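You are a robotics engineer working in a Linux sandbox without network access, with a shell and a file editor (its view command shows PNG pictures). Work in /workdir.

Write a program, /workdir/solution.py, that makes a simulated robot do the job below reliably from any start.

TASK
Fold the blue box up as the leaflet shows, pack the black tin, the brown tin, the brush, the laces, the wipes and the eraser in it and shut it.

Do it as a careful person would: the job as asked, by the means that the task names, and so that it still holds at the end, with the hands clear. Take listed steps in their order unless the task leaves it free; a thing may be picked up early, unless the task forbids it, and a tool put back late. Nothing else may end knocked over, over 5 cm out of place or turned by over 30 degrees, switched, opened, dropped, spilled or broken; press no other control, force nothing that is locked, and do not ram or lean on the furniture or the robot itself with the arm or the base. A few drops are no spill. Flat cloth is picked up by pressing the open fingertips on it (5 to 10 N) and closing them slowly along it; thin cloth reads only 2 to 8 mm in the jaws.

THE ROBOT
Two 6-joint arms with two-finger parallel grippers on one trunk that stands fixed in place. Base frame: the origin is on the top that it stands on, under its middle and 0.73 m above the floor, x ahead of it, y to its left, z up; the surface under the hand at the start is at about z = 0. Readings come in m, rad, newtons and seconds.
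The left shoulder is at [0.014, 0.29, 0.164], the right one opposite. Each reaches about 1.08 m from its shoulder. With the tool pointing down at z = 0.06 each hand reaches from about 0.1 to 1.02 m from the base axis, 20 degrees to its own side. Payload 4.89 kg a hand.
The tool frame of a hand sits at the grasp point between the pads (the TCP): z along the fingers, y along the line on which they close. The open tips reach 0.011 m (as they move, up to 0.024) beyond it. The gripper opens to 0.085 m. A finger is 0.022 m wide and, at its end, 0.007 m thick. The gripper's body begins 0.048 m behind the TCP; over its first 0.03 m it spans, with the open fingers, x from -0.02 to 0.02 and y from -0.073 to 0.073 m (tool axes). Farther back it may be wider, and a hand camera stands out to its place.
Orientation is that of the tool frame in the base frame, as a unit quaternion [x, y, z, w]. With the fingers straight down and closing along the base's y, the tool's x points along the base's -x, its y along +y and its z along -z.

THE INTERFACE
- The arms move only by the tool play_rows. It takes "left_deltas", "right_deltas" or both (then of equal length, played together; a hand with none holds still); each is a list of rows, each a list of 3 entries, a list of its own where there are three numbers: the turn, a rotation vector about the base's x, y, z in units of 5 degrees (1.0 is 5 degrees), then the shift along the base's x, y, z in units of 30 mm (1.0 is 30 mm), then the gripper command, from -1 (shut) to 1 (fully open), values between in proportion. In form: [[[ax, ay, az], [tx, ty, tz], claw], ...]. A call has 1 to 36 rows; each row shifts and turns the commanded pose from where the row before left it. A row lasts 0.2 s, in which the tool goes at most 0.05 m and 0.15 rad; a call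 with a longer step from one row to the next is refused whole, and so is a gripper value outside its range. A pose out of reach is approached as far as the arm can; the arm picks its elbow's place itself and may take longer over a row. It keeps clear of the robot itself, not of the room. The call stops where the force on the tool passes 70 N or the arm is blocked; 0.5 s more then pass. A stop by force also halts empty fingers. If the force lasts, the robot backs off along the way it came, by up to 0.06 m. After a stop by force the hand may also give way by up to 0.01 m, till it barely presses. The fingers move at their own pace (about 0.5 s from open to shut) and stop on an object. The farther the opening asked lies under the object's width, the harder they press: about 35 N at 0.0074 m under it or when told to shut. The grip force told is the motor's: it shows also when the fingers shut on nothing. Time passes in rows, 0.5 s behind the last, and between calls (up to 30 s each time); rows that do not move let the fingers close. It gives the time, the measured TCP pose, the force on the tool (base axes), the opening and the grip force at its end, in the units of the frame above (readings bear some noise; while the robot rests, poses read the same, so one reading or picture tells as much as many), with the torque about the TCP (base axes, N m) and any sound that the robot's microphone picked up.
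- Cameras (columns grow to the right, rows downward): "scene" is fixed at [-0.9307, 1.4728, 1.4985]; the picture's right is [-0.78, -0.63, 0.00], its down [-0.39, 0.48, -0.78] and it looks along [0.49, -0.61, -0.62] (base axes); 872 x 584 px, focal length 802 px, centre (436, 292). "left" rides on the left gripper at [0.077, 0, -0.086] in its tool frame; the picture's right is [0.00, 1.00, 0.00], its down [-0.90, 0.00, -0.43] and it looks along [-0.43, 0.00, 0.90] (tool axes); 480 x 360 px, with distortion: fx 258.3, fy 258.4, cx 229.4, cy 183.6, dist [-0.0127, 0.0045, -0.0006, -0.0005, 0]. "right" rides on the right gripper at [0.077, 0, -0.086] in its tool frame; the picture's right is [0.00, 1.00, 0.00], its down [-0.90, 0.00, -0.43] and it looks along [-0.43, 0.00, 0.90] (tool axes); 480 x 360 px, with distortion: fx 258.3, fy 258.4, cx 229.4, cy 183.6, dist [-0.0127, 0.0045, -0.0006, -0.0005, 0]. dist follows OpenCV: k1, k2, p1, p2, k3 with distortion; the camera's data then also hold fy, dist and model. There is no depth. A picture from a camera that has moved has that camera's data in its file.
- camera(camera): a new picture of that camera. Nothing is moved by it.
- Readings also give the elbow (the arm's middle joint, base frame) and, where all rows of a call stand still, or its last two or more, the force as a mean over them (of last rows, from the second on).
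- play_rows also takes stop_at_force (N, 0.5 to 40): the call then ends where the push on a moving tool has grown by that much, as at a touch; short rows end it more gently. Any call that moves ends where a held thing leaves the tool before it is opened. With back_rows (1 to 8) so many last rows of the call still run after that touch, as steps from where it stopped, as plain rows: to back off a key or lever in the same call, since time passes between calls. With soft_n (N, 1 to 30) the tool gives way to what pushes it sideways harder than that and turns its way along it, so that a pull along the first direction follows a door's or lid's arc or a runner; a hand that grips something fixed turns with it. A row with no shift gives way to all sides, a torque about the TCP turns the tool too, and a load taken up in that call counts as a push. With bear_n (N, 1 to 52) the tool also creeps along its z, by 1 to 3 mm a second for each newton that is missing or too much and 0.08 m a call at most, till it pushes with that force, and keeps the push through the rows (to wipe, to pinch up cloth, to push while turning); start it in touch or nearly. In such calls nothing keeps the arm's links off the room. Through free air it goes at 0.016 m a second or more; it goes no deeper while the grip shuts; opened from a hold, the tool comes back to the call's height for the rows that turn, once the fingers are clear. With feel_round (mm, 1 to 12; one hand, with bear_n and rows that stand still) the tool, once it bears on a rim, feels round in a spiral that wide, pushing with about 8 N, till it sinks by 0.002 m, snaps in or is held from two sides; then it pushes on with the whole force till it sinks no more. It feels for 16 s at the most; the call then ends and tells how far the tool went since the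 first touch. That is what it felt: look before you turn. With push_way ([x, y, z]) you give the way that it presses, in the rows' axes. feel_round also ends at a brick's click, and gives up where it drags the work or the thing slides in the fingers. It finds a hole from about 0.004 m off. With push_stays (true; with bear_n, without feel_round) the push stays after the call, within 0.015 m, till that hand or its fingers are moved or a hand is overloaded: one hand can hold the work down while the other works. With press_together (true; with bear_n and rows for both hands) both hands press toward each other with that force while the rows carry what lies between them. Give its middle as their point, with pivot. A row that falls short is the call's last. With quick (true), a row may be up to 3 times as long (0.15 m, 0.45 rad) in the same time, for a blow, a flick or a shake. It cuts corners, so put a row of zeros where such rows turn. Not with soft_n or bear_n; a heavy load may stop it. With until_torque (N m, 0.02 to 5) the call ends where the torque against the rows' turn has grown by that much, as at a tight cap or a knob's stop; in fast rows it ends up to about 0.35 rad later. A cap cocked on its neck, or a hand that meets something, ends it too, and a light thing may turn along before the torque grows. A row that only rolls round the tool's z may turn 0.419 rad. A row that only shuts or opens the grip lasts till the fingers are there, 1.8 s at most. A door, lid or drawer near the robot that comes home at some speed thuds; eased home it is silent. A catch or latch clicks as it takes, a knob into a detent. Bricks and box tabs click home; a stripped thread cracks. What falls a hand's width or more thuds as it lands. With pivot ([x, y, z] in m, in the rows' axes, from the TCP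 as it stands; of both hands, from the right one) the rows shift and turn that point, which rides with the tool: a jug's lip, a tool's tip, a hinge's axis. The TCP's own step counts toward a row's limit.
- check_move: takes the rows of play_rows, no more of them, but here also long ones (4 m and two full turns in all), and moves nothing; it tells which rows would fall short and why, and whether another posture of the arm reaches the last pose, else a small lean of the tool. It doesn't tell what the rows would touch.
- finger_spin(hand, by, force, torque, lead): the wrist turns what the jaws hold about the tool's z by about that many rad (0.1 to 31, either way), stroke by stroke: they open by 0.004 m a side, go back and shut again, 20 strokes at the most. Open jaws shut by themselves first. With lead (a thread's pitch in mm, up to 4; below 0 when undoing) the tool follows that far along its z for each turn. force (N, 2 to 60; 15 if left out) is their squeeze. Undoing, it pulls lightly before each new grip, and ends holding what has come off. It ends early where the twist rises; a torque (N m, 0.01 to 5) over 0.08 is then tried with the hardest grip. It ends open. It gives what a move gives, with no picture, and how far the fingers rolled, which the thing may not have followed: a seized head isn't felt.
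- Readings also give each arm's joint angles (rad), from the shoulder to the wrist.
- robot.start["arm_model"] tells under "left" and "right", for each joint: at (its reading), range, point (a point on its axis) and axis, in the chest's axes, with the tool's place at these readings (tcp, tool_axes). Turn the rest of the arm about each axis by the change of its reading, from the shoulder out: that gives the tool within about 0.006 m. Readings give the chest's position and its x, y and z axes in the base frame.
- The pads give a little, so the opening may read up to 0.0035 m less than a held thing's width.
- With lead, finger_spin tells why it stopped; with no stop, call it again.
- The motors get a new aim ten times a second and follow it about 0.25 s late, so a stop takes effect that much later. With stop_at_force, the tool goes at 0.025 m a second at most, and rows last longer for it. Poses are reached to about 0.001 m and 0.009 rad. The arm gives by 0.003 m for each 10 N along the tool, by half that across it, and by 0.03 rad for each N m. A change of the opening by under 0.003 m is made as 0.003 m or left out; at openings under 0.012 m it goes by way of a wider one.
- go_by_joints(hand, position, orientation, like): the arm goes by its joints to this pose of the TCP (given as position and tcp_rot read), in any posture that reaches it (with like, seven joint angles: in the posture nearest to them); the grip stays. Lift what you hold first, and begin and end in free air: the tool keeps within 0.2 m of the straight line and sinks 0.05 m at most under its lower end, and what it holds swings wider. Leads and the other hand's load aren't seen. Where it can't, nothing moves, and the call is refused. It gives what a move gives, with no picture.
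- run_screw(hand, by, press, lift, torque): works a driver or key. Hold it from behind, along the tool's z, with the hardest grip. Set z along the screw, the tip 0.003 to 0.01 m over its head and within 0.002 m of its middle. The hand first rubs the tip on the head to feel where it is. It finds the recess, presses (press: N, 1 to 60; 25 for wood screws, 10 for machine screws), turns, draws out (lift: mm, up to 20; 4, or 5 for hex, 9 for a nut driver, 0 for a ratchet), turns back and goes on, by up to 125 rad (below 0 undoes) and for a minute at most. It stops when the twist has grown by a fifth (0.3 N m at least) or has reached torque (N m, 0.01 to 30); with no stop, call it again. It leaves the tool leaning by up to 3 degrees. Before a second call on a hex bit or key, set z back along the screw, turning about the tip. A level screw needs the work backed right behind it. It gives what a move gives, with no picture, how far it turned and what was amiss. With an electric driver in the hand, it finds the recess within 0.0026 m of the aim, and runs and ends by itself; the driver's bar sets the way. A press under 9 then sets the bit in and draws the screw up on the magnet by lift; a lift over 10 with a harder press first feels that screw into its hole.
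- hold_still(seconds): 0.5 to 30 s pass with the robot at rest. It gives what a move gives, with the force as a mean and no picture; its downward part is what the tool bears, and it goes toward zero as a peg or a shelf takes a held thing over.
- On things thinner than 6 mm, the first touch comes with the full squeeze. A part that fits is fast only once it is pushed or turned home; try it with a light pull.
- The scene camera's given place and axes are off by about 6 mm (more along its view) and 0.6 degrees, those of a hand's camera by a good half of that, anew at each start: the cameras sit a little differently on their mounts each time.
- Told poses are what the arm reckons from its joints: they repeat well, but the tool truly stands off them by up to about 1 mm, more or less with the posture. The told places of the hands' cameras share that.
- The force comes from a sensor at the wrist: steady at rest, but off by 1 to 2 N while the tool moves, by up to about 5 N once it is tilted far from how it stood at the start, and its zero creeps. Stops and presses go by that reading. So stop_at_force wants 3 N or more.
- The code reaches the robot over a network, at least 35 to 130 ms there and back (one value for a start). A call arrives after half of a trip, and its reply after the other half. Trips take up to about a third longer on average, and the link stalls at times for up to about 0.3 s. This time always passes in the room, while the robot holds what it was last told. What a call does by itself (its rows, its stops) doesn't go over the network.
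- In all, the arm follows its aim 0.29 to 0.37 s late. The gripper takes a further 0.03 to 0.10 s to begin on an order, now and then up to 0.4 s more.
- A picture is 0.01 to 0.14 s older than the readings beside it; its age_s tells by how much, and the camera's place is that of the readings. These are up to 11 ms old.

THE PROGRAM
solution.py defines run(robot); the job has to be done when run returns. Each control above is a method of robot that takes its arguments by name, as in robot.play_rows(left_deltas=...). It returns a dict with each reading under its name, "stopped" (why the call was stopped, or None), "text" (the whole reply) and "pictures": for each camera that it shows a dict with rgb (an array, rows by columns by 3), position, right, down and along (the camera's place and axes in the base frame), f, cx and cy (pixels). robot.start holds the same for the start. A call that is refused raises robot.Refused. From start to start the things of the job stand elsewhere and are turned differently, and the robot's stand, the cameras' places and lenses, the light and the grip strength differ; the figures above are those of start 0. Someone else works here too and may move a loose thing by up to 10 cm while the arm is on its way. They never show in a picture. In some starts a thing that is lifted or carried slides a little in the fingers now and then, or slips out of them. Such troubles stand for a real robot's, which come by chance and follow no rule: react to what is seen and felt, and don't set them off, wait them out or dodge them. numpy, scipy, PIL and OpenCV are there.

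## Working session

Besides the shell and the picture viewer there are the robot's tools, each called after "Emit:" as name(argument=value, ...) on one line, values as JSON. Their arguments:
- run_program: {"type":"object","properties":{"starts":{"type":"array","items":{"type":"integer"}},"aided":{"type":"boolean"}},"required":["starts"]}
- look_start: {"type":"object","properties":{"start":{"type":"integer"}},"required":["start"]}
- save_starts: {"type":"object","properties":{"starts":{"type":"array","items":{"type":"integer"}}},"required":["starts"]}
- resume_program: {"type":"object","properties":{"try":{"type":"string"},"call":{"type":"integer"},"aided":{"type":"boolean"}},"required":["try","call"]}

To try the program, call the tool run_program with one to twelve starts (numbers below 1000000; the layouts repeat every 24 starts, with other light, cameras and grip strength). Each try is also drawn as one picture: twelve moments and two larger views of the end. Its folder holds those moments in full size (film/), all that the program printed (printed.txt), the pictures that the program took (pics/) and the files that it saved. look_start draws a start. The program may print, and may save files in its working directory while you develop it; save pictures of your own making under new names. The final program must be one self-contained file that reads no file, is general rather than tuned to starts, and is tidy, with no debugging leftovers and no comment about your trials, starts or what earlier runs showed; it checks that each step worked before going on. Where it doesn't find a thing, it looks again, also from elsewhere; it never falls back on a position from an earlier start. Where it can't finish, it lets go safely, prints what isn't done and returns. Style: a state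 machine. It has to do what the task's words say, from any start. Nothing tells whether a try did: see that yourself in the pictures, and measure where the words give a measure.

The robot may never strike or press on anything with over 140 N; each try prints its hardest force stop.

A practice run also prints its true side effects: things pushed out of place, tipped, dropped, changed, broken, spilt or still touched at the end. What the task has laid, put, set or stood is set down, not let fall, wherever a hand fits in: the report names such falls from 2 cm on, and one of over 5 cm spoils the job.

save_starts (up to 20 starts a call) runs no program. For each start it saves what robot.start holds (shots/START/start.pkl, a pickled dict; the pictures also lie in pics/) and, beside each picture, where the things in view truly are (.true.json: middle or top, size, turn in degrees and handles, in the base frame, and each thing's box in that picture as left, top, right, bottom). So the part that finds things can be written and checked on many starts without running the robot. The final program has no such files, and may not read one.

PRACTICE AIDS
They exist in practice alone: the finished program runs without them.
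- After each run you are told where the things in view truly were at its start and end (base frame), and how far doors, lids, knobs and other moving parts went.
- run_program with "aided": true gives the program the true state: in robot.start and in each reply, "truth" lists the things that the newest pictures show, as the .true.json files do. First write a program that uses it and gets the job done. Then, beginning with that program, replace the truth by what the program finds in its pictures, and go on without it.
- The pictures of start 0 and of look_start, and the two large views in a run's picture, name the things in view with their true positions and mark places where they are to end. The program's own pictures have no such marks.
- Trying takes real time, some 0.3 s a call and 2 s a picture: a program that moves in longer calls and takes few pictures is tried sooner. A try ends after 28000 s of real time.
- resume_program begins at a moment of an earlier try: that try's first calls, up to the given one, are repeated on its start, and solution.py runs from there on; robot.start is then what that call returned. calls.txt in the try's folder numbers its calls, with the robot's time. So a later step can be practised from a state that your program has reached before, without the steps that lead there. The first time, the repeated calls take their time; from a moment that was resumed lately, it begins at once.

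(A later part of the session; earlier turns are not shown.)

Emit:
run_program(starts=[112,113,114,115,116,117,118,119,120,121,122,123], aided=false)

```text
start 112: the program ran to its end; ended at 1452 s after 739 calls; force stops 0; side effects: none; picture: runs/086_start112/film.png
truly, at the start (base frame, m): blue box middle [0.121, 0.166, 0.002], turned 1.0 degrees; black tin middle [0.017, -0.096, 0.011], turned 12.0 degrees; brush middle [0.033, -0.203, 0.012], turned 72.0 degrees; laces middle [0.228, -0.245, 0.009], turned -94.0 degrees; wipes middle [0.213, -0.135, 0.01], turned 135.0 degrees; eraser middle [0.377, -0.145, 0.009], turned -84.0 degrees; finished boot middle [0.637, -0.46, 0.045], turned -82.0 degrees; leaflet middle [0.478, 0.176, 0.133], turned -91.0 degrees; blue box right side middle [0.254, 0.168, 0.002], turned to 0.0 degrees (shut 90.0, open 0.0)
truly, at the end (base frame, m): blue box wall top middle [0.219, -0.175, 0.055], turned to 88.9 degrees (shut 90.0, open 0.0); blue box front wall middle [0.219, -0.178, 0.028], turned to 89.5 degrees (shut 90.0, open 0.0); blue box inner wall middle [0.219, -0.171, 0.029], turned to 90.5 degrees (shut 90.0, open 0.0); blue box lid flap middle [0.219, -0.167, 0.03], turned to 86.3 degrees (shut 90.0, open 0.0); blue box lid middle [0.219, -0.084, 0.053], turned to 93.2 degrees (shut 90.0, open 0.0); blue box right lid wing middle [0.32, -0.088, 0.033], turned to 93.4 degrees (shut 90.0, open 0.0); blue box right side middle [0.326, -0.092, 0.028], turned to 90.1 degrees (shut 90.0, open 0.0); leaflet middle [0.478, 0.176, 0.133], turned -91.0 degrees; blue box left lid wing middle [0.118, -0.087, 0.033], turned to 93.2 degrees (shut 90.0, open 0.0); blue box left side middle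 [0.112, -0.091, 0.028], turned to 89.4 degrees (shut 90.0, open 0.0); blue box back wall middle [0.22, -0.004, 0.028], turned to 87.7 degrees (shut 90.0, open 0.0); finished boot middle [0.637, -0.46, 0.045], turned -82.0 degrees
truly, parts that move: blue box right side turns from 90 (shut) to 0 (open) degrees: 0 at the start, 0 to 135.1 on the way, 90.1 at the end; blue box right back ear turns from 90 (shut) to 0 (open) degrees: 0 at the start, -1.5 to 153 on the way, 89.5 at the end; blue box right front ear turns from 90 (shut) to 0 (open) degrees: -0 at the start, -1.5 to 144.8 on the way, 89.6 at the end; blue box inner wall turns from 90 (shut) to 0 (open) degrees: -0 at the start, -0 to 126.9 on the way, 90.5 at the end; blue box wall top turns from 90 (shut) to 0 (open) degrees: -0 at the start, -2.6 to 95 on the way, 88.9 at the end; blue box front wall turns from 90 (shut) to 0 (open) degrees: -0 at the start, -0.1 to 90.5 on the way, 89.5 at the end; blue box back wall turns from 90 (shut) to 0 (open) degrees: -0 at the start, -0.3 to 87.7 on the way, 87.7 at the end; blue box left side turns from 90 (shut) to 0 (open) degrees: 0 at the start, 0 to 134.5 on the way, 89.4 at the end
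park (brown tin): it is not in the fingers
The box is folded, packed and shut.

start 113: the program ran to its end; ended at 1342 s after 741 calls; force stops 0; side effects: none; picture: runs/086_start113/film.png
truly, at the start (base frame, m): blue box middle [0.169, 0.181, 0.002], turned 12.0 degrees; black tin middle [0.013, -0.116, 0.011], turned -105.0 degrees; brown tin middle [0.187, -0.377, 0.011], turned -171.0 degrees; brush middle [0.122, -0.193, 0.012], turned 174.0 degrees; laces middle [0.146, -0.29, 0.009], turned 12.0 degrees; wipes middle [0.295, -0.131, 0.01], turned 137.0 degrees; eraser middle [0.418, -0.186, 0.009], turned -140.0 degrees; leaflet middle [0.56, 0.1, 0.133], turned -84.0 degrees; leaflet middle [0.644, -0.88, 0.133], turned -90.0 degrees
truly, at the end (base frame, m): blue box wall top middle [0.22, -0.174, 0.055], turned to 87.8 degrees (shut 90.0, open 0.0); blue box front wall middle [0.22, -0.177, 0.028], turned to 89.5 degrees (shut 90.0, open 0.0); blue box inner wall middle [0.22, -0.171, 0.029], turned to 92.4 degrees (shut 90.0, open 0.0); blue box lid flap middle [0.22, -0.166, 0.03], turned to 85.5 degrees (shut 90.0, open 0.0); blue box lid middle [0.22, -0.084, 0.053], turned to 93.2 degrees (shut 90.0, open 0.0); blue box right lid wing middle [0.32, -0.086, 0.033], turned to 93.6 degrees (shut 90.0, open 0.0); blue box right side middle [0.326, -0.09, 0.028], turned to 89.4 degrees (shut 90.0, open 0.0); blue box left lid wing middle [0.118, -0.088, 0.033], turned to 91.6 degrees (shut 90.0, open 0.0); blue box left side middle [0.113, -0.092, 0.028], turned to 89.4 degrees (shut 90.0, open 0.0); blue box back wall middle [0.219, -0.003, 0.028], turned to 87.7 degrees (shut 90.0, open 0.0); leaflet middle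 [0.56, 0.1, 0.133], turned -84.0 degrees; finished boot middle [0.637, -0.46, 0.045], turned -82.0 degrees
truly, parts that move: blue box right side turns from 90 (shut) to 0 (open) degrees: 0 at the start, 0 to 135.4 on the way, 89.4 at the end; blue box right front ear turns from 90 (shut) to 0 (open) degrees: -0 at the start, -2.1 to 144.8 on the way, 89.6 at the end; blue box right back ear turns from 90 (shut) to 0 (open) degrees: 0 at the start, -2.1 to 151.6 on the way, 89.5 at the end; blue box inner wall turns from 90 (shut) to 0 (open) degrees: -0 at the start, -0 to 127.7 on the way, 92.4 at the end; blue box wall top turns from 90 (shut) to 0 (open) degrees: -0 at the start, -2.6 to 94.8 on the way, 87.8 at the end; blue box front wall turns from 90 (shut) to 0 (open) degrees: -0 at the start, -0.1 to 91.9 on the way, 89.5 at the end; blue box left side turns from 90 (shut) to 0 (open) degrees: 0 at the start, 0 to 134.2 on the way, 89.4 at the end; blue box left front ear turns from 90 (shut) to 0 (open) degrees: -0 at the start, -0.1 to 151.6 on the way, 89.6 at the end
pack (brown tin): it is not in the fingers
The box is folded, packed and shut.

start 114: the program ran to its end; ended at 1246 s after 660 calls; force stops 0; side effects: none; picture: runs/086_start114/film.png
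truly, at the start (base frame, m): blue box middle [0.242, 0.04, 0.002], turned 37.0 degrees; black tin middle [0.408, -0.196, 0.011], turned -154.0 degrees; brown tin middle [0.071, -0.149, 0.011], turned 161.0 degrees; brush middle [0.068, -0.26, 0.012], turned 166.0 degrees; laces middle [0.225, -0.412, 0.009], turned 156.0 degrees; wipes middle [0.196, -0.212, 0.01], turned -170.0 degrees; eraser middle [0.348, -0.369, 0.009], turned 58.0 degrees; blue box inner wall middle [0.347, -0.097, 0.002], turned to -0.0 degrees (shut 90.0, open 0.0); blue box wall top middle [0.329, -0.074, 0.002], turned to -0.0 degrees (shut 90.0, open 0.0); leaflet middle [0.599, -0.01, 0.133], turned -83.0 degrees; blue box front wall middle [0.311, -0.05, 0.002], turned to -0.0 degrees (shut 90.0, open 0.0); blue box right front ear middle [0.416, 0.031, 0.002], turned to -0.0 degrees (shut 90.0, open 0.0); blue box right side middle [0.348, 0.121, 0.002], turned to 0.0 degrees (shut 90.0, open 0.0); blue box left front ear middle [0.205, -0.13, 0.002], turned to -0.0 degrees (shut 90.0, open 0.0); blue box left side middle [0.136, -0.04, 0.002], turned to 0.0 degrees (shut 90.0, open 0.0); blue box back wall middle [0.173, 0.13, 0.002], turned to -0.0 degrees (shut 90.0, open 0.0)
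truly, at the end (base frame, m): blue box wall top middle [0.219, -0.173, 0.055], turned to 88.5 degrees (shut 90.0, open 0.0); blue box front wall middle [0.219, -0.176, 0.028], turned to 89.5 degrees (shut 90.0, open 0.0); blue box lid flap middle [0.219, -0.164, 0.029], turned to 85.9 degrees (shut 90.0, open 0.0); blue box lid middle [0.22, -0.082, 0.053], turned to 93.5 degrees (shut 90.0, open 0.0); blue box right lid wing middle [0.32, -0.086, 0.032], turned to 93.6 degrees (shut 90.0, open 0.0); blue box right side middle [0.326, -0.09, 0.028], turned to 90.1 degrees (shut 90.0, open 0.0); blue box left lid wing middle [0.119, -0.084, 0.032], turned to 93.3 degrees (shut 90.0, open 0.0); blue box left side middle [0.113, -0.088, 0.028], turned to 89.5 degrees (shut 90.0, open 0.0); blue box back wall middle [0.22, -0.001, 0.028], turned to 87.7 degrees (shut 90.0, open 0.0); leaflet middle [0.599, -0.01, 0.133], turned -83.0 degrees
truly, parts that move: blue box inner wall turns from 90 (shut) to 0 (open) degrees: -0 at the start, -0 to 126.5 on the way, 91 at the end; blue box wall top turns from 90 (shut) to 0 (open) degrees: -0 at the start, -2.5 to 95 on the way, 88.5 at the end; blue box front wall turns from 90 (shut) to 0 (open) degrees: -0 at the start, -0.2 to 90.5 on the way, 89.5 at the end; blue box right front ear turns from 90 (shut) to 0 (open) degrees: -0 at the start, -1.8 to 144.9 on the way, 89.6 at the end; blue box right side turns from 90 (shut) to 0 (open) degrees: 0 at the start, 0 to 135.3 on the way, 90.1 at the end; blue box left front ear turns from 90 (shut) to 0 (open) degrees: -0 at the start, -1.8 to 147.1 on the way, 89.6 at the end; blue box left side turns from 90 (shut) to 0 (open) degrees: 0 at the start, 0 to 135.2 on the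 way, 89.5 at the end; blue box back wall turns from 90 (shut) to 0 (open) degrees: -0 at the start, -0.3 to 87.7 on the way, 87.7 at the end
The box is folded, packed and shut.

start 115: the program ran to its end; ended at 1546 s after 816 calls; force stops 0; side effects: none; picture: runs/086_start115/film.png
truly, at the start (base frame, m): blue box middle [0.071, 0.211, 0.002], turned 28.0 degrees; black tin middle [0.2, -0.03, 0.011], turned 47.0 degrees; brown tin middle [0.193, -0.137, 0.011], turned -76.0 degrees; brush middle [0.303, -0.213, 0.012], turned -94.0 degrees; laces middle [0.186, -0.321, 0.009], turned -62.0 degrees; wipes middle [0.094, -0.278, 0.01], turned -143.0 degrees; eraser middle [0.258, -0.117, 0.009], turned 87.0 degrees; leaflet middle [0.494, 0.213, 0.133], turned -95.0 degrees; leaflet middle [0.594, -0.83, 0.133], turned -90.0 degrees; blue box right front ear middle [0.241, 0.176, 0.002], turned to -0.0 degrees (shut 90.0, open 0.0); finished boot middle [0.587, -0.41, 0.045], turned -82.0 degrees
truly, at the end (base frame, m): blue box wall top middle [0.219, -0.173, 0.055], turned to 88.6 degrees (shut 90.0, open 0.0); blue box front wall middle [0.219, -0.176, 0.028], turned to 89.5 degrees (shut 90.0, open 0.0); blue box inner wall middle [0.219, -0.169, 0.029], turned to 91.2 degrees (shut 90.0, open 0.0); blue box lid flap middle [0.219, -0.165, 0.03], turned to 85.9 degrees (shut 90.0, open 0.0); blue box lid middle [0.22, -0.082, 0.053], turned to 93.2 degrees (shut 90.0, open 0.0); blue box right lid wing middle [0.321, -0.086, 0.033], turned to 92.7 degrees (shut 90.0, open 0.0); blue box right side middle [0.326, -0.09, 0.028], turned to 89.6 degrees (shut 90.0, open 0.0); leaflet middle [0.494, 0.213, 0.133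], turned -95.0 degrees; blue box left lid wing middle [0.119, -0.085, 0.033], turned to 92.9 degrees (shut 90.0, open 0.0); blue box left side middle [0.113, -0.089, 0.028], turned to 89.4 degrees (shut 90.0, open 0.0); blue box back wall middle [0.22, -0.002, 0.028], turned to 87.7 degrees (shut 90.0, open 0.0); finished boot middle [0.587, -0.41, 0.045], turned -82.0 degrees
truly, parts that move: blue box right front ear turns from 90 (shut) to 0 (open) degrees: -0 at the start, -2.2 to 143.9 on the way, 89.6 at the end; blue box inner wall turns from 90 (shut) to 0 (open) degrees: -0 at the start, -0 to 125.8 on the way, 91.2 at the end; blue box front wall turns from 90 (shut) to 0 (open) degrees: -0 at the start, -0.1 to 90.5 on the way, 89.5 at the end; blue box wall top turns from 90 (shut) to 0 (open) degrees: -0 at the start, -1.3 to 95 on the way, 88.6 at the end; blue box right side turns from 90 (shut) to 0 (open) degrees: 0 at the start, 0 to 135.5 on the way, 89.6 at the end; blue box left front ear turns from 90 (shut) to 0 (open) degrees: -0 at the start, -1.8 to 149.4 on the way, 89.6 at the end; blue box left side turns from 90 (shut) to 0 (open) degrees: 0 at the start, 0 to 135.2 on the way, 89.4 at the end; blue box back wall turns from 90 (shut) to 0 (open) degrees: -0 at the start, -0.3 to 87.7 on the way, 87.7 at the end
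park (brush): stopped in row 15 (right hand): the held thing left the tool; the commanded pose is now the measured one
park (wipes): the right hand finds no free way
The box is folded, packed and shut.

start 116: the program ran to its end; ended at 1354 s after 747 calls; force stops 0; side effects: none; picture: runs/086_start116/film.png
truly, at the start (base frame, m): blue box middle [0.158, 0.235, 0.002], turned -23.0 degrees; black tin middle [0.098, -0.074, 0.011], turned -69.0 degrees; brown tin middle [0.34, 0.024, 0.011], turned 71.0 degrees; brush middle [0.107, -0.168, 0.012], turned -9.0 degrees; wipes middle [0.242, -0.06, 0.01], turned 115.0 degrees; eraser middle [0.337, -0.181, 0.009], turned -146.0 degrees; leaflet middle [0.549, 0.205, 0.133], turned -103.0 degrees; finished boot middle [0.637, -0.41, 0.045], turned -82.0 degrees; blue box right back ear middle [0.324, 0.287, 0.002], turned to 0.0 degrees (shut 90.0, open 0.0); blue box right side middle [0.281, 0.184, 0.002], turned to 0.0 degrees (shut 90.0, open 0.0); blue box right lid wing middle [0.359, 0.395, 0.002], turned to 0.0 degrees (shut 90.0, open 0.0); blue box right front ear middle [0.237, 0.08, 0.002], turned to -0.0 degrees (shut 90.0, open 0.0); blue box back wall middle [0.202, 0.34, 0.002], turned to -0.0 degrees (shut 90.0, open 0.0)
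truly, at the end (base frame, m): blue box wall top middle [0.219, -0.175, 0.055], turned to 85.1 degrees (shut 90.0, open 0.0); blue box front wall middle [0.219, -0.178, 0.028], turned to 89.5 degrees (shut 90.0, open 0.0); blue box inner wall middle [0.219, -0.171, 0.029], turned to 94.2 degrees (shut 90.0, open 0.0); blue box lid flap middle [0.219, -0.166, 0.03], turned to 86.4 degrees (shut 90.0, open 0.0); blue box lid middle [0.219, -0.084, 0.053], turned to 93.3 degrees (shut 90.0, open 0.0); blue box right lid wing middle [0.319, -0.087, 0.032], turned to 93.3 degrees (shut 90.0, open 0.0); blue box right side middle [0.325, -0.091, 0.028], turned to 89.8 degrees (shut 90.0, open 0.0); blue box left lid wing middle [0.117, -0.088, 0.032], turned to 92.2 degrees (shut 90.0, open 0.0); blue box left side middle [0.112, -0.092, 0.028], turned to 89.4 degrees (shut 90.0, open 0.0); leaflet middle [0.549, 0.205, 0.133], turned -103.0 degrees; blue box back wall middle [0.218, -0.003, 0.028], turned to 87.7 degrees (shut 90.0, open 0.0); finished boot middle [0.637, -0.41, 0.045], turned -82.0 degrees
truly, parts that move: blue box right back ear turns from 90 (shut) to 0 (open) degrees: 0 at the start, -2.4 to 150.2 on the way, 89.5 at the end; blue box right side turns from 90 (shut) to 0 (open) degrees: 0 at the start, 0 to 135.6 on the way, 89.8 at the end; blue box right lid wing turns from 90 (shut) to 0 (open) degrees: 0 at the start, 0 to 158.9 on the way, 93.3 at the end; blue box right front ear turns from 90 (shut) to 0 (open) degrees: -0 at the start, -2.4 to 143.6 on the way, 89.6 at the end; blue box back wall turns from 90 (shut) to 0 (open) degrees: -0 at the start, -0.3 to 87.7 on the way, 87.7 at the end; blue box front wall turns from 90 (shut)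 to 0 (open) degrees: -0 at the start, -0.1 to 90.6 on the way, 89.5 at the end; blue box wall top turns from 90 (shut) to 0 (open) degrees: -0 at the start, -1.3 to 90.7 on the way, 85.1 at the end; blue box inner wall turns from 90 (shut) to 0 (open) degrees: -0 at the start, -0 to 126.5 on the way, 94.2 at the end
The box is folded, packed and shut.

start 117: the program ran to its end; ended at 1384 s after 742 calls; force stops 0; side effects: none; picture: runs/086_start117/film.png
truly, at the start (base frame, m): blue box middle [0.162, -0.181, 0.002], turned 180.0 degrees; black tin middle [0.205, 0.118, 0.011], turned 99.0 degrees; blue box inside top [0.162, -0.183, 0.003], turned 180.0 degrees; brown tin middle [-0.003, 0.111, 0.011], turned 39.0 degrees; brush middle [0.087, 0.097, 0.012], turned 89.0 degrees; laces middle [0.203, 0.328, 0.009], turned -27.0 degrees; eraser middle [0.165, 0.243, 0.009], turned -23.0 degrees; blue box left front ear middle [0.295, -0.069, 0.002], turned to -0.0 degrees (shut 90.0, open 0.0); blue box left side middle [0.295, -0.182, 0.002], turned to 0.0 degrees (shut 90.0, open 0.0); blue box inner wall middle [0.162, -0.009, 0.002], turned to -0.0 degrees (shut 90.0, open 0.0); blue box wall top middle [0.162, -0.038, 0.002], turned to -0.0 degrees (shut 90.0, open 0.0); blue box front wall middle [0.162, -0.068, 0.002], turned to -0.0 degrees (shut 90.0, open 0.0)
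truly, at the end (base frame, m): blue box wall top middle [0.219, 0.174, 0.055], turned to 88.4 degrees (shut 90.0, open 0.0); blue box front wall middle [0.219, 0.178, 0.028], turned to 89.5 degrees (shut 90.0, open 0.0); blue box inner wall middle [0.219, 0.171, 0.029], turned to 91.2 degrees (shut 90.0, open 0.0); blue box lid flap middle [0.219, 0.166, 0.029], turned to 86.0 degrees (shut 90.0, open 0.0); blue box lid middle [0.219, 0.084, 0.053], turned to 93.4 degrees (shut 90.0, open 0.0); blue box left lid wing middle [0.321, 0.087, 0.032], turned to 91.7 degrees (shut 90.0, open 0.0); blue box left side middle [0.326, 0.091, 0.028], turned to 89.9 degrees (shut 90.0, open 0.0); blue box right lid wing middle [0.118, 0.086, 0.032], turned to 93.0 degrees (shut 90.0, open 0.0); blue box right side middle [0.113, 0.09, 0.028], turned to 89.5 degrees (shut 90.0, open 0.0); blue box back wall middle [0.22, 0.003, 0.028], turned to 87.7 degrees (shut 90.0, open 0.0)
truly, parts that move: blue box left front ear turns from 90 (shut) to 0 (open) degrees: -0 at the start, -0.3 to 142.8 on the way, 89.6 at the end; blue box left side turns from 90 (shut) to 0 (open) degrees: 0 at the start, 0 to 134.3 on the way, 89.9 at the end; blue box inner wall turns from 90 (shut) to 0 (open) degrees: -0 at the start, -0 to 126.1 on the way, 91.2 at the end; blue box wall top turns from 90 (shut) to 0 (open) degrees: -0 at the start, -1.8 to 95 on the way, 88.4 at the end; blue box front wall turns from 90 (shut) to 0 (open) degrees: -0 at the start, -0.1 to 90.5 on the way, 89.5 at the end; blue box left back ear turns from 90 (shut) to 0 (open) degrees: 0 at the start, -0.2 to 153.2 on the way, 89.5 at the end; blue box right side turns from 90 (shut) to 0 (open) degrees: 0 at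 the start, 0 to 134.4 on the way, 89.5 at the end; blue box right front ear turns from 90 (shut) to 0 (open) degrees: -0 at the start, -0.4 to 149.1 on the way, 89.6 at the end
park (wipes): it is out of reach
park (wipes): the left hand finds no free way
The box is folded, packed and shut.

start 118: the program ran to its end; ended at 1311 s after 720 calls; force stops 0; side effects: none; picture: runs/086_start118/film.png
truly, at the start (base frame, m): blue box middle [0.15, 0.198, 0.002], turned -13.0 degrees; black tin middle [0.171, -0.301, 0.011], turned -102.0 degrees; brown tin middle [0.127, -0.057, 0.011], turned 111.0 degrees; brush middle [0.005, -0.164, 0.012], turned 25.0 degrees; leaflet middle [0.458, 0.163, 0.133], turned -91.0 degrees; finished boot middle [0.637, -0.46, 0.045], turned -82.0 degrees
truly, at the end (base frame, m): blue box wall top middle [0.219, -0.173, 0.055], turned to 87.9 degrees (shut 90.0, open 0.0); blue box front wall middle [0.219, -0.176, 0.028], turned to 89.5 degrees (shut 90.0, open 0.0); blue box inner wall middle [0.219, -0.169, 0.029], turned to 92.0 degrees (shut 90.0, open 0.0); blue box lid flap middle [0.219, -0.165, 0.03], turned to 85.8 degrees (shut 90.0, open 0.0); blue box lid middle [0.219, -0.082, 0.053], turned to 93.2 degrees (shut 90.0, open 0.0); blue box right lid wing middle [0.32, -0.086, 0.033], turned to 92.2 degrees (shut 90.0, open 0.0); blue box right side middle [0.325, -0.09, 0.028], turned to 89.8 degrees (shut 90.0, open 0.0); leaflet middle [0.458, 0.163, 0.133], turned -91.0 degrees; blue box left lid wing middle [0.118, -0.085, 0.033], turned to 92.0 degrees (shut 90.0, open 0.0); blue box left side middle [0.112, -0.089, 0.028], turned to 89.4 degrees (shut 90.0, open 0.0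); blue box back wall middle [0.219, -0.002, 0.028], turned to 87.7 degrees (shut 90.0, open 0.0); finished boot middle [0.637, -0.46, 0.045], turned -82.0 degrees
truly, parts that move: blue box right side turns from 90 (shut) to 0 (open) degrees: 0 at the start, 0 to 135 on the way, 89.8 at the end; blue box right back ear turns from 90 (shut) to 0 (open) degrees: 0 at the start, -1.3 to 153.1 on the way, 89.5 at the end; blue box right front ear turns from 90 (shut) to 0 (open) degrees: -0 at the start, -1.3 to 144 on the way, 89.6 at the end; blue box inner wall turns from 90 (shut) to 0 (open) degrees: -0 at the start, -0.2 to 126.9 on the way, 92 at the end; blue box wall top turns from 90 (shut) to 0 (open) degrees: -0 at the start, -0.3 to 95 on the way, 87.9 at the end; blue box front wall turns from 90 (shut) to 0 (open) degrees: -0 at the start, -0.1 to 90.8 on the way, 89.5 at the end; blue box left side turns from 90 (shut) to 0 (open) degrees: 0 at the start, 0 to 135 on the way, 89.4 at the end; blue box left front ear turns from 90 (shut) to 0 (open) degrees: -0 at the start, -1.4 to 149.8 on the way, 89.6 at the end
park (wipes): it is not in the fingers
The box is folded, packed and shut.

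start 119: the program ran to its end; ended at 1333 s after 699 calls; force stops 0; side effects: none; picture: runs/086_start119/film.png
truly, at the start (base frame, m): blue box middle [0.089, 0.232, 0.002], turned -6.0 degrees; brown tin middle [0.015, -0.203, 0.011], turned -10.0 degrees; brush middle [0.247, -0.113, 0.012], turned -159.0 degrees; laces middle [0.335, -0.039, 0.009], turned -176.0 degrees; wipes middle [0.453, -0.095, 0.01], turned -171.0 degrees; eraser middle [0.295, -0.228, 0.009], turned -76.0 degrees; leaflet middle [0.548, 0.172, 0.133], turned -90.0 degrees; finished boot middle [0.637, -0.36, 0.045], turned -82.0 degrees
truly, at the end (base frame, m): blue box wall top middle [0.218, -0.173, 0.055], turned to 88.5 degrees (shut 90.0, open 0.0); blue box front wall middle [0.218, -0.176, 0.028], turned to 89.5 degrees (shut 90.0, open 0.0); blue box inner wall middle [0.218, -0.169, 0.029], turned to 90.9 degrees (shut 90.0, open 0.0); blue box lid flap middle [0.218, -0.164, 0.029], turned to 86.2 degrees (shut 90.0, open 0.0); blue box lid middle [0.219, -0.082, 0.053], turned to 93.4 degrees (shut 90.0, open 0.0); blue box right lid wing middle [0.319, -0.086, 0.032], turned to 93.7 degrees (shut 90.0, open 0.0); blue box right side middle [0.325, -0.09, 0.028], turned to 89.5 degrees (shut 90.0, open 0.0); blue box left lid wing middle [0.117, -0.084, 0.032], turned to 92.6 degrees (shut 90.0, open 0.0); blue box left side middle [0.112, -0.088, 0.028], turned to 89.5 degrees (shut 90.0, open 0.0); leaflet middle [0.548, 0.172, 0.133], turned -90.0 degrees; blue box back wall middle [0.22, -0.001, 0.028], turned to 87.7 degrees (shut 90.0, open 0.0); finished boot middle [0.637, -0.36, 0.045], turned -82.0 degrees
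truly, parts that move: blue box right side turns from 90 (shut) to 0 (open) degrees: 0 at the start, 0 to 136.1 on the way, 89.5 at the end; blue box right front ear turns from 90 (shut) to 0 (open) degrees: -0 at the start, -3.1 to 143.2 on the way, 89.6 at the end; blue box right back ear turns from 90 (shut) to 0 (open) degrees: 0 at the start, -3.1 to 152.1 on the way, 89.5 at the end; blue box front wall turns from 90 (shut) to 0 (open) degrees: -0 at the start, -0.1 to 90.8 on the way, 89.5 at the end; blue box wall top turns from 90 (shut) to 0 (open) degrees: -0 at the start, -2.6 to 95 on the way, 88.5 at the end; blue box inner wall turns from 90 (shut) to 0 (open) degrees: -0 at the start, -0 to 127.5 on the way, 90.9 at the end; blue box left front ear turns from 90 (shut) to 0 (open) degrees: -0 at the start, -0.6 to 148.5 on the way, 89.6 at the end; blue box left side turns from 90 (shut) to 0 (open) degrees: 0 at the start, 0 to 134.5 on the way, 89.5 at the end
The box is folded, packed and shut.

start 120: the program ran to its end; ended at 1343 s after 708 calls; force stops 0; side effects: none; picture: runs/086_start120/film.png
truly, at the start (base frame, m): blue box middle [0.109, 0.234, 0.002], turned -3.0 degrees; black tin middle [0.142, -0.034, 0.011], turned 91.0 degrees; brown tin middle [0.181, -0.202, 0.011], turned 78.0 degrees; laces middle [0.312, 0.073, 0.009], turned -51.0 degrees; wipes middle [0.165, -0.287, 0.01], turned 71.0 degrees; finished boot middle [0.637, -0.36, 0.045], turned -82.0 degrees; leaflet middle [0.596, 0.155, 0.133], turned -93.0 degrees; leaflet middle [0.644, -0.78, 0.133], turned -90.0 degrees
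truly, at the end (base frame, m): blue box wall top middle [0.219, -0.174, 0.055], turned to 89.6 degrees (shut 90.0, open 0.0); blue box front wall middle [0.219, -0.178, 0.028], turned to 89.5 degrees (shut 90.0, open 0.0); blue box inner wall middle [0.219, -0.171, 0.029], turned to 89.6 degrees (shut 90.0, open 0.0); blue box lid flap middle [0.219, -0.166, 0.029], turned to 86.4 degrees (shut 90.0, open 0.0); blue box lid middle [0.219, -0.084, 0.053], turned to 93.3 degrees (shut 90.0, open 0.0); blue box right lid wing middle [0.32, -0.087, 0.032], turned to 93.8 degrees (shut 90.0, open 0.0); blue box right side middle [0.326, -0.091, 0.028], turned to 89.6 degrees (shut 90.0, open 0.0); blue box left lid wing middle [0.118, -0.087, 0.032], turned to 92.2 degrees (shut 90.0, open 0.0); blue box left side middle [0.112, -0.091, 0.028], turned to 89.5 degrees (shut 90.0, open 0.0); blue box back wall middle [0.219, -0.003, 0.028], turned to 87.7 degrees (shut 90.0, open 0.0); leaflet middle [0.596, 0.155, 0.133], turned -93.0 degrees; finished boot middle [0.637, -0.36, 0.045], turned -82.0 degrees
truly, parts that move: blue box right side turns from 90 (shut) to 0 (open) degrees: 0 at the start, 0 to 134.7 on the way, 89.6 at the end; blue box right front ear turns from 90 (shut) to 0 (open) degrees: -0 at the start, -0.9 to 143.9 on the way, 89.6 at the end; blue box right back ear turns from 90 (shut) to 0 (open) degrees: 0 at the start, -0.9 to 151.1 on the way, 89.5 at the end; blue box front wall turns from 90 (shut) to 0 (open) degrees: -0 at the start, -0.1 to 90.5 on the way, 89.5 at the end; blue box wall top turns from 90 (shut) to 0 (open) degrees: -0 at the start, -0.2 to 95 on the way, 89.6 at the end; blue box inner wall turns from 90 (shut) to 0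 (open) degrees: -0 at the start, -0 to 125.6 on the way, 89.6 at the end; blue box left front ear turns from 90 (shut) to 0 (open) degrees: -0 at the start, -1 to 148.8 on the way, 89.6 at the end; blue box left side turns from 90 (shut) to 0 (open) degrees: 0 at the start, 0 to 134.8 on the way, 89.5 at the end
The box is folded, packed and shut.

start 121: the program ran to its end; ended at 1359 s after 733 calls; force stops 0; side effects: none; picture: runs/086_start121/film.png
truly, at the start (base frame, m): blue box middle [0.233, -0.122, 0.002], turned -172.0 degrees; black tin middle [0.279, 0.171, 0.011], turned -30.0 degrees; blue box inside top [0.233, -0.124, 0.003], turned -172.0 degrees; brown tin middle [0.19, 0.247, 0.011], turned 170.0 degrees; brush middle [0.269, 0.328, 0.012], turned 156.0 degrees; laces middle [0.019, 0.128, 0.009], turned 82.0 degrees; wipes middle [0.153, 0.163, 0.01], turned -164.0 degrees; eraser middle [0.381, 0.14, 0.009], turned -50.0 degrees; blue box left front ear middle [0.349, 0.007, 0.002], turned to -0.0 degrees (shut 90.0, open 0.0); blue box left side middle [0.365, -0.104, 0.002], turned to 0.0 degrees (shut 90.0, open 0.0); blue box left back ear middle [0.38, -0.216, 0.002], turned to 0.0 degrees (shut 90.0, open 0.0); blue box front wall middle [0.218, -0.01, 0.002], turned to -0.0 degrees (shut 90.0, open 0.0); blue box wall top middle [0.214, 0.02, 0.002], turned to -0.0 degrees (shut 90.0, open 0.0); blue box inner wall middle [0.21, 0.049, 0.002], turned to -0.0 degrees (shut 90.0, open 0.0)
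truly, at the end (base frame, m): blue box wall top middle [0.22, 0.174, 0.055], turned to 87.1 degrees (shut 90.0, open 0.0); blue box front wall middle [0.22, 0.177, 0.028], turned to 89.5 degrees (shut 90.0, open 0.0); blue box inner wall middle [0.22, 0.17, 0.029], turned to 92.9 degrees (shut 90.0, open 0.0); blue box lid flap middle [0.22, 0.166, 0.03], turned to 85.6 degrees (shut 90.0, open 0.0); blue box lid middle [0.219, 0.083, 0.053], turned to 93.3 degrees (shut 90.0, open 0.0); blue box left lid wing middle [0.32, 0.085, 0.032], turned to 92.9 degrees (shut 90.0, open 0.0); blue box left side middle [0.326, 0.089, 0.028], turned to 89.9 degrees (shut 90.0, open 0.0); blue box right lid wing middle [0.118, 0.087, 0.032], turned to 93.2 degrees (shut 90.0, open 0.0); blue box right side middle [0.112, 0.091, 0.028], turned to 89.5 degrees (shut 90.0, open 0.0); blue box back wall middle [0.218, 0.003, 0.028], turned to 87.7 degrees (shut 90.0, open 0.0)
truly, parts that move: blue box left front ear turns from 90 (shut) to 0 (open) degrees: -0 at the start, -1.8 to 144.1 on the way, 89.6 at the end; blue box left side turns from 90 (shut) to 0 (open) degrees: 0 at the start, 0 to 135.2 on the way, 89.9 at the end; blue box left back ear turns from 90 (shut) to 0 (open) degrees: 0 at the start, -1.7 to 150.8 on the way, 89.5 at the end; blue box front wall turns from 90 (shut) to 0 (open) degrees: -0 at the start, -0.2 to 92.1 on the way, 89.5 at the end; blue box wall top turns from 90 (shut) to 0 (open) degrees: -0 at the start, -2.6 to 95 on the way, 87.1 at the end; blue box inner wall turns from 90 (shut) to 0 (open) degrees: -0 at the start, -0 to 128.6 on the way, 92.9 at the end; blue box back wall turns from 90 (shut) to 0 (open) degrees: -0 at the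 start, -0.3 to 87.7 on the way, 87.7 at the end; blue box left lid wing turns from 90 (shut) to 0 (open) degrees: 0 at the start, 0 to 157.5 on the way, 92.9 at the end
park (brown tin): stopped in row 3 (left hand): the held thing left the tool; the commanded pose is now the measured one
pack (wipes): stopped in row 7 (left hand): the held thing left the tool; the commanded pose is now the measured one
The box is folded, packed and shut.

start 122: the program ran to its end; ended at 1457 s after 778 calls; force stops 0; side effects: none; picture: runs/086_start122/film.png
truly, at the start (base frame, m): blue box middle [0.181, 0.17, 0.002], turned 0.0 degrees; black tin middle [0.187, -0.179, 0.011], turned -166.0 degrees; blue box inside top [0.181, 0.172, 0.003], turned 0.0 degrees; brown tin middle [0.232, -0.334, 0.011], turned -106.0 degrees; brush middle [0.049, -0.154, 0.012], turned 82.0 degrees; laces middle [0.123, -0.073, 0.009], turned -4.0 degrees; eraser middle [0.298, -0.104, 0.009], turned 123.0 degrees; finished boot middle [0.637, -0.46, 0.045], turned -82.0 degrees; leaflet middle [0.447, 0.245, 0.133], turned -89.0 degrees; blue box right front ear middle [0.315, 0.059, 0.002], turned to -0.0 degrees (shut 90.0, open 0.0); blue box right side middle [0.314, 0.171, 0.002], turned to 0.0 degrees (shut 90.0, open 0.0); blue box right back ear middle [0.313, 0.284, 0.002], turned to 0.0 degrees (shut 90.0, open 0.0); blue box inner wall middle [0.182, -0.002, 0.002], turned to -0.0 degrees (shut 90.0, open 0.0); blue box wall top middle [0.182, 0.027, 0.002], turned to -0.0 degrees (shut 90.0, open 0.0); blue box front wall middle [0.182, 0.057, 0.002], turned to -0.0 degrees (shut 90.0, open 0.0)
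truly, at the end (base frame, m): blue box wall top middle [0.22, -0.173, 0.055], turned to 87.8 degrees (shut 90.0, open 0.0); blue box front wall middle [0.22, -0.176, 0.028], turned to 89.5 degrees (shut 90.0, open 0.0); blue box inner wall middle [0.22, -0.169, 0.029], turned to 91.7 degrees (shut 90.0, open 0.0); blue box lid flap middle [0.22, -0.165, 0.03], turned to 86.4 degrees (shut 90.0, open 0.0); leaflet middle [0.447, 0.245, 0.133], turned -89.0 degrees; blue box lid middle [0.22, -0.083, 0.054], turned to 93.0 degrees (shut 90.0, open 0.0); blue box right lid wing middle [0.321, -0.085, 0.033], turned to 92.6 degrees (shut 90.0, open 0.0); blue box right side middle [0.326, -0.089, 0.028], turned to 89.8 degrees (shut 90.0, open 0.0); blue box left lid wing middle [0.119, -0.086, 0.033], turned to 92.5 degrees (shut 90.0, open 0.0); blue box left side middle [0.113, -0.09, 0.028], turned to 89.4 degrees (shut 90.0, open 0.0); blue box back wall middle [0.22, -0.002, 0.028], turned to 87.7 degrees (shut 90.0, open 0.0); finished boot middle [0.637, -0.46, 0.045], turned -82.0 degrees
truly, parts that move: blue box right front ear turns from 90 (shut) to 0 (open) degrees: -0 at the start, -0.6 to 143.1 on the way, 89.6 at the end; blue box right side turns from 90 (shut) to 0 (open) degrees: 0 at the start, 0 to 134.5 on the way, 89.8 at the end; blue box right back ear turns from 90 (shut) to 0 (open) degrees: 0 at the start, -0.5 to 151.8 on the way, 89.5 at the end; blue box inner wall turns from 90 (shut) to 0 (open) degrees: -0 at the start, -0 to 126.2 on the way, 91.7 at the end; blue box wall top turns from 90 (shut) to 0 (open) degrees: -0 at the start, -2.6 to 95 on the way, 87.8 at the end; blue box front wall turns from 90 (shut) to 0 (open) degrees: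 -0 at the start, -0.2 to 90.6 on the way, 89.5 at the end; blue box left side turns from 90 (shut) to 0 (open) degrees: 0 at the start, 0 to 135 on the way, 89.4 at the end; blue box left front ear turns from 90 (shut) to 0 (open) degrees: -0 at the start, -1.4 to 149.3 on the way, 89.6 at the end
park (laces): it is not in the fingers
The box is folded, packed and shut.

start 123: the program ran to its end; ended at 1292 s after 708 calls; force stops 0; side effects: none; picture: runs/086_start123/film.png
truly, at the start (base frame, m): blue box middle [0.104, 0.184, 0.002], turned -8.0 degrees; black tin middle [0.074, -0.107, 0.011], turned 138.0 degrees; blue box inside top [0.104, 0.185, 0.003], turned -8.0 degrees; brown tin middle [0.043, -0.225, 0.011], turned -31.0 degrees; brush middle [0.239, -0.119, 0.012], turned -162.0 degrees; wipes middle [0.267, -0.026, 0.01], turned -78.0 degrees; eraser middle [0.341, -0.084, 0.009], turned -124.0 degrees; finished boot middle [0.637, -0.36, 0.045], turned -82.0 degrees; leaflet middle [0.462, 0.26, 0.133], turned -98.0 degrees; blue box right front ear middle [0.22, 0.054, 0.002], turned to -0.0 degrees (shut 90.0, open 0.0); blue box right side middle [0.236, 0.166, 0.002], turned to 0.0 degrees (shut 90.0, open 0.0); leaflet middle [0.644, -0.78, 0.133], turned -90.0 degrees
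truly, at the end (base frame, m): blue box middle [0.218, -0.091, 0.002], turned 0.0 degrees; blue box wall top middle [0.218, -0.174, 0.055], turned to 81.5 degrees (shut 90.0, open 0.0); blue box front wall middle [0.218, -0.177, 0.028], turned to 89.5 degrees (shut 90.0, open 0.0); blue box lid flap middle [0.218, -0.167, 0.03], turned to 88.8 degrees (shut 90.0, open 0.0); leaflet middle [0.462, 0.26, 0.133], turned -98.0 degrees; blue box lid middle [0.218, -0.085, 0.053], turned to 91.3 degrees (shut 90.0, open 0.0); blue box right lid wing middle [0.318, -0.089, 0.033], turned to 95.0 degrees (shut 90.0, open 0.0); blue box right side middle [0.325, -0.091, 0.028], turned to 89.3 degrees (shut 90.0, open 0.0); blue box left lid wing middle [0.117, -0.088, 0.032], turned to 92.8 degrees (shut 90.0, open 0.0); blue box left side middle [0.111, -0.09, 0.028], turned to 89.3 degrees (shut 90.0, open 0.0); blue box back wall middle [0.218, -0.004, 0.028], turned to 89.7 degrees (shut 90.0, open 0.0); finished boot middle [0.637, -0.36, 0.045], turned -82.0 degrees
truly, parts that move: blue box right front ear turns from 90 (shut) to 0 (open) degrees: -0 at the start, -3.9 to 143.8 on the way, 89.6 at the end; blue box right side turns from 90 (shut) to 0 (open) degrees: 0 at the start, 0 to 136.5 on the way, 89.3 at the end; blue box right back ear turns from 90 (shut) to 0 (open) degrees: 0 at the start, -3.8 to 152.2 on the way, 89.6 at the end; blue box inner wall turns from 90 (shut) to 0 (open) degrees: -0 at the start, -0 to 126.5 on the way, 97.6 at the end; blue box wall top turns from 90 (shut) to 0 (open) degrees: -0 at the start, -2.6 to 87 on the way, 81.5 at the end; blue box front wall turns from 90 (shut) to 0 (open) degrees: -0 at the start, -0.2 to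 91 on the way, 89.5 at the end; blue box back wall turns from 90 (shut) to 0 (open) degrees: -0 at the start, -0.4 to 90.4 on the way, 89.7 at the end; blue box left side turns from 90 (shut) to 0 (open) degrees: 0 at the start, 0 to 134.6 on the way, 89.3 at the end
The box is folded, packed and shut.
```

```bash
cd /workdir
cat > /tmp/mont2.py <<'EOF'
import sys,glob,os
from PIL import Image, ImageDraw
runs=sorted(glob.glob('/workdir/runs/%s_start*'%sys.argv[1]))
w,h=320,240
M=Image.new("RGB",(w*6,h*((len(runs)+1)//2)))
for i,r in enumerate(runs):
    p=sorted(glob.glob(r+'/pics/*.png'),key=lambda f:int(os.path.basename(f).split('_')[0]))
    for j,k in enumerate((-5,-3,-1)):
        im=Image.open(p[k]).convert('RGB').resize((w,h)); ImageDraw.Draw(im).text((4,4),r[-3:]+' '+os.path.basename(p[k]),fill=(255,255,0))
        M.paste(im,(((i%2)*3+j)*w,(i//2)*h))
M.save('/tmp/m.png')
EOF
python /tmp/mont2.py 086
```

```text
(no output)
```

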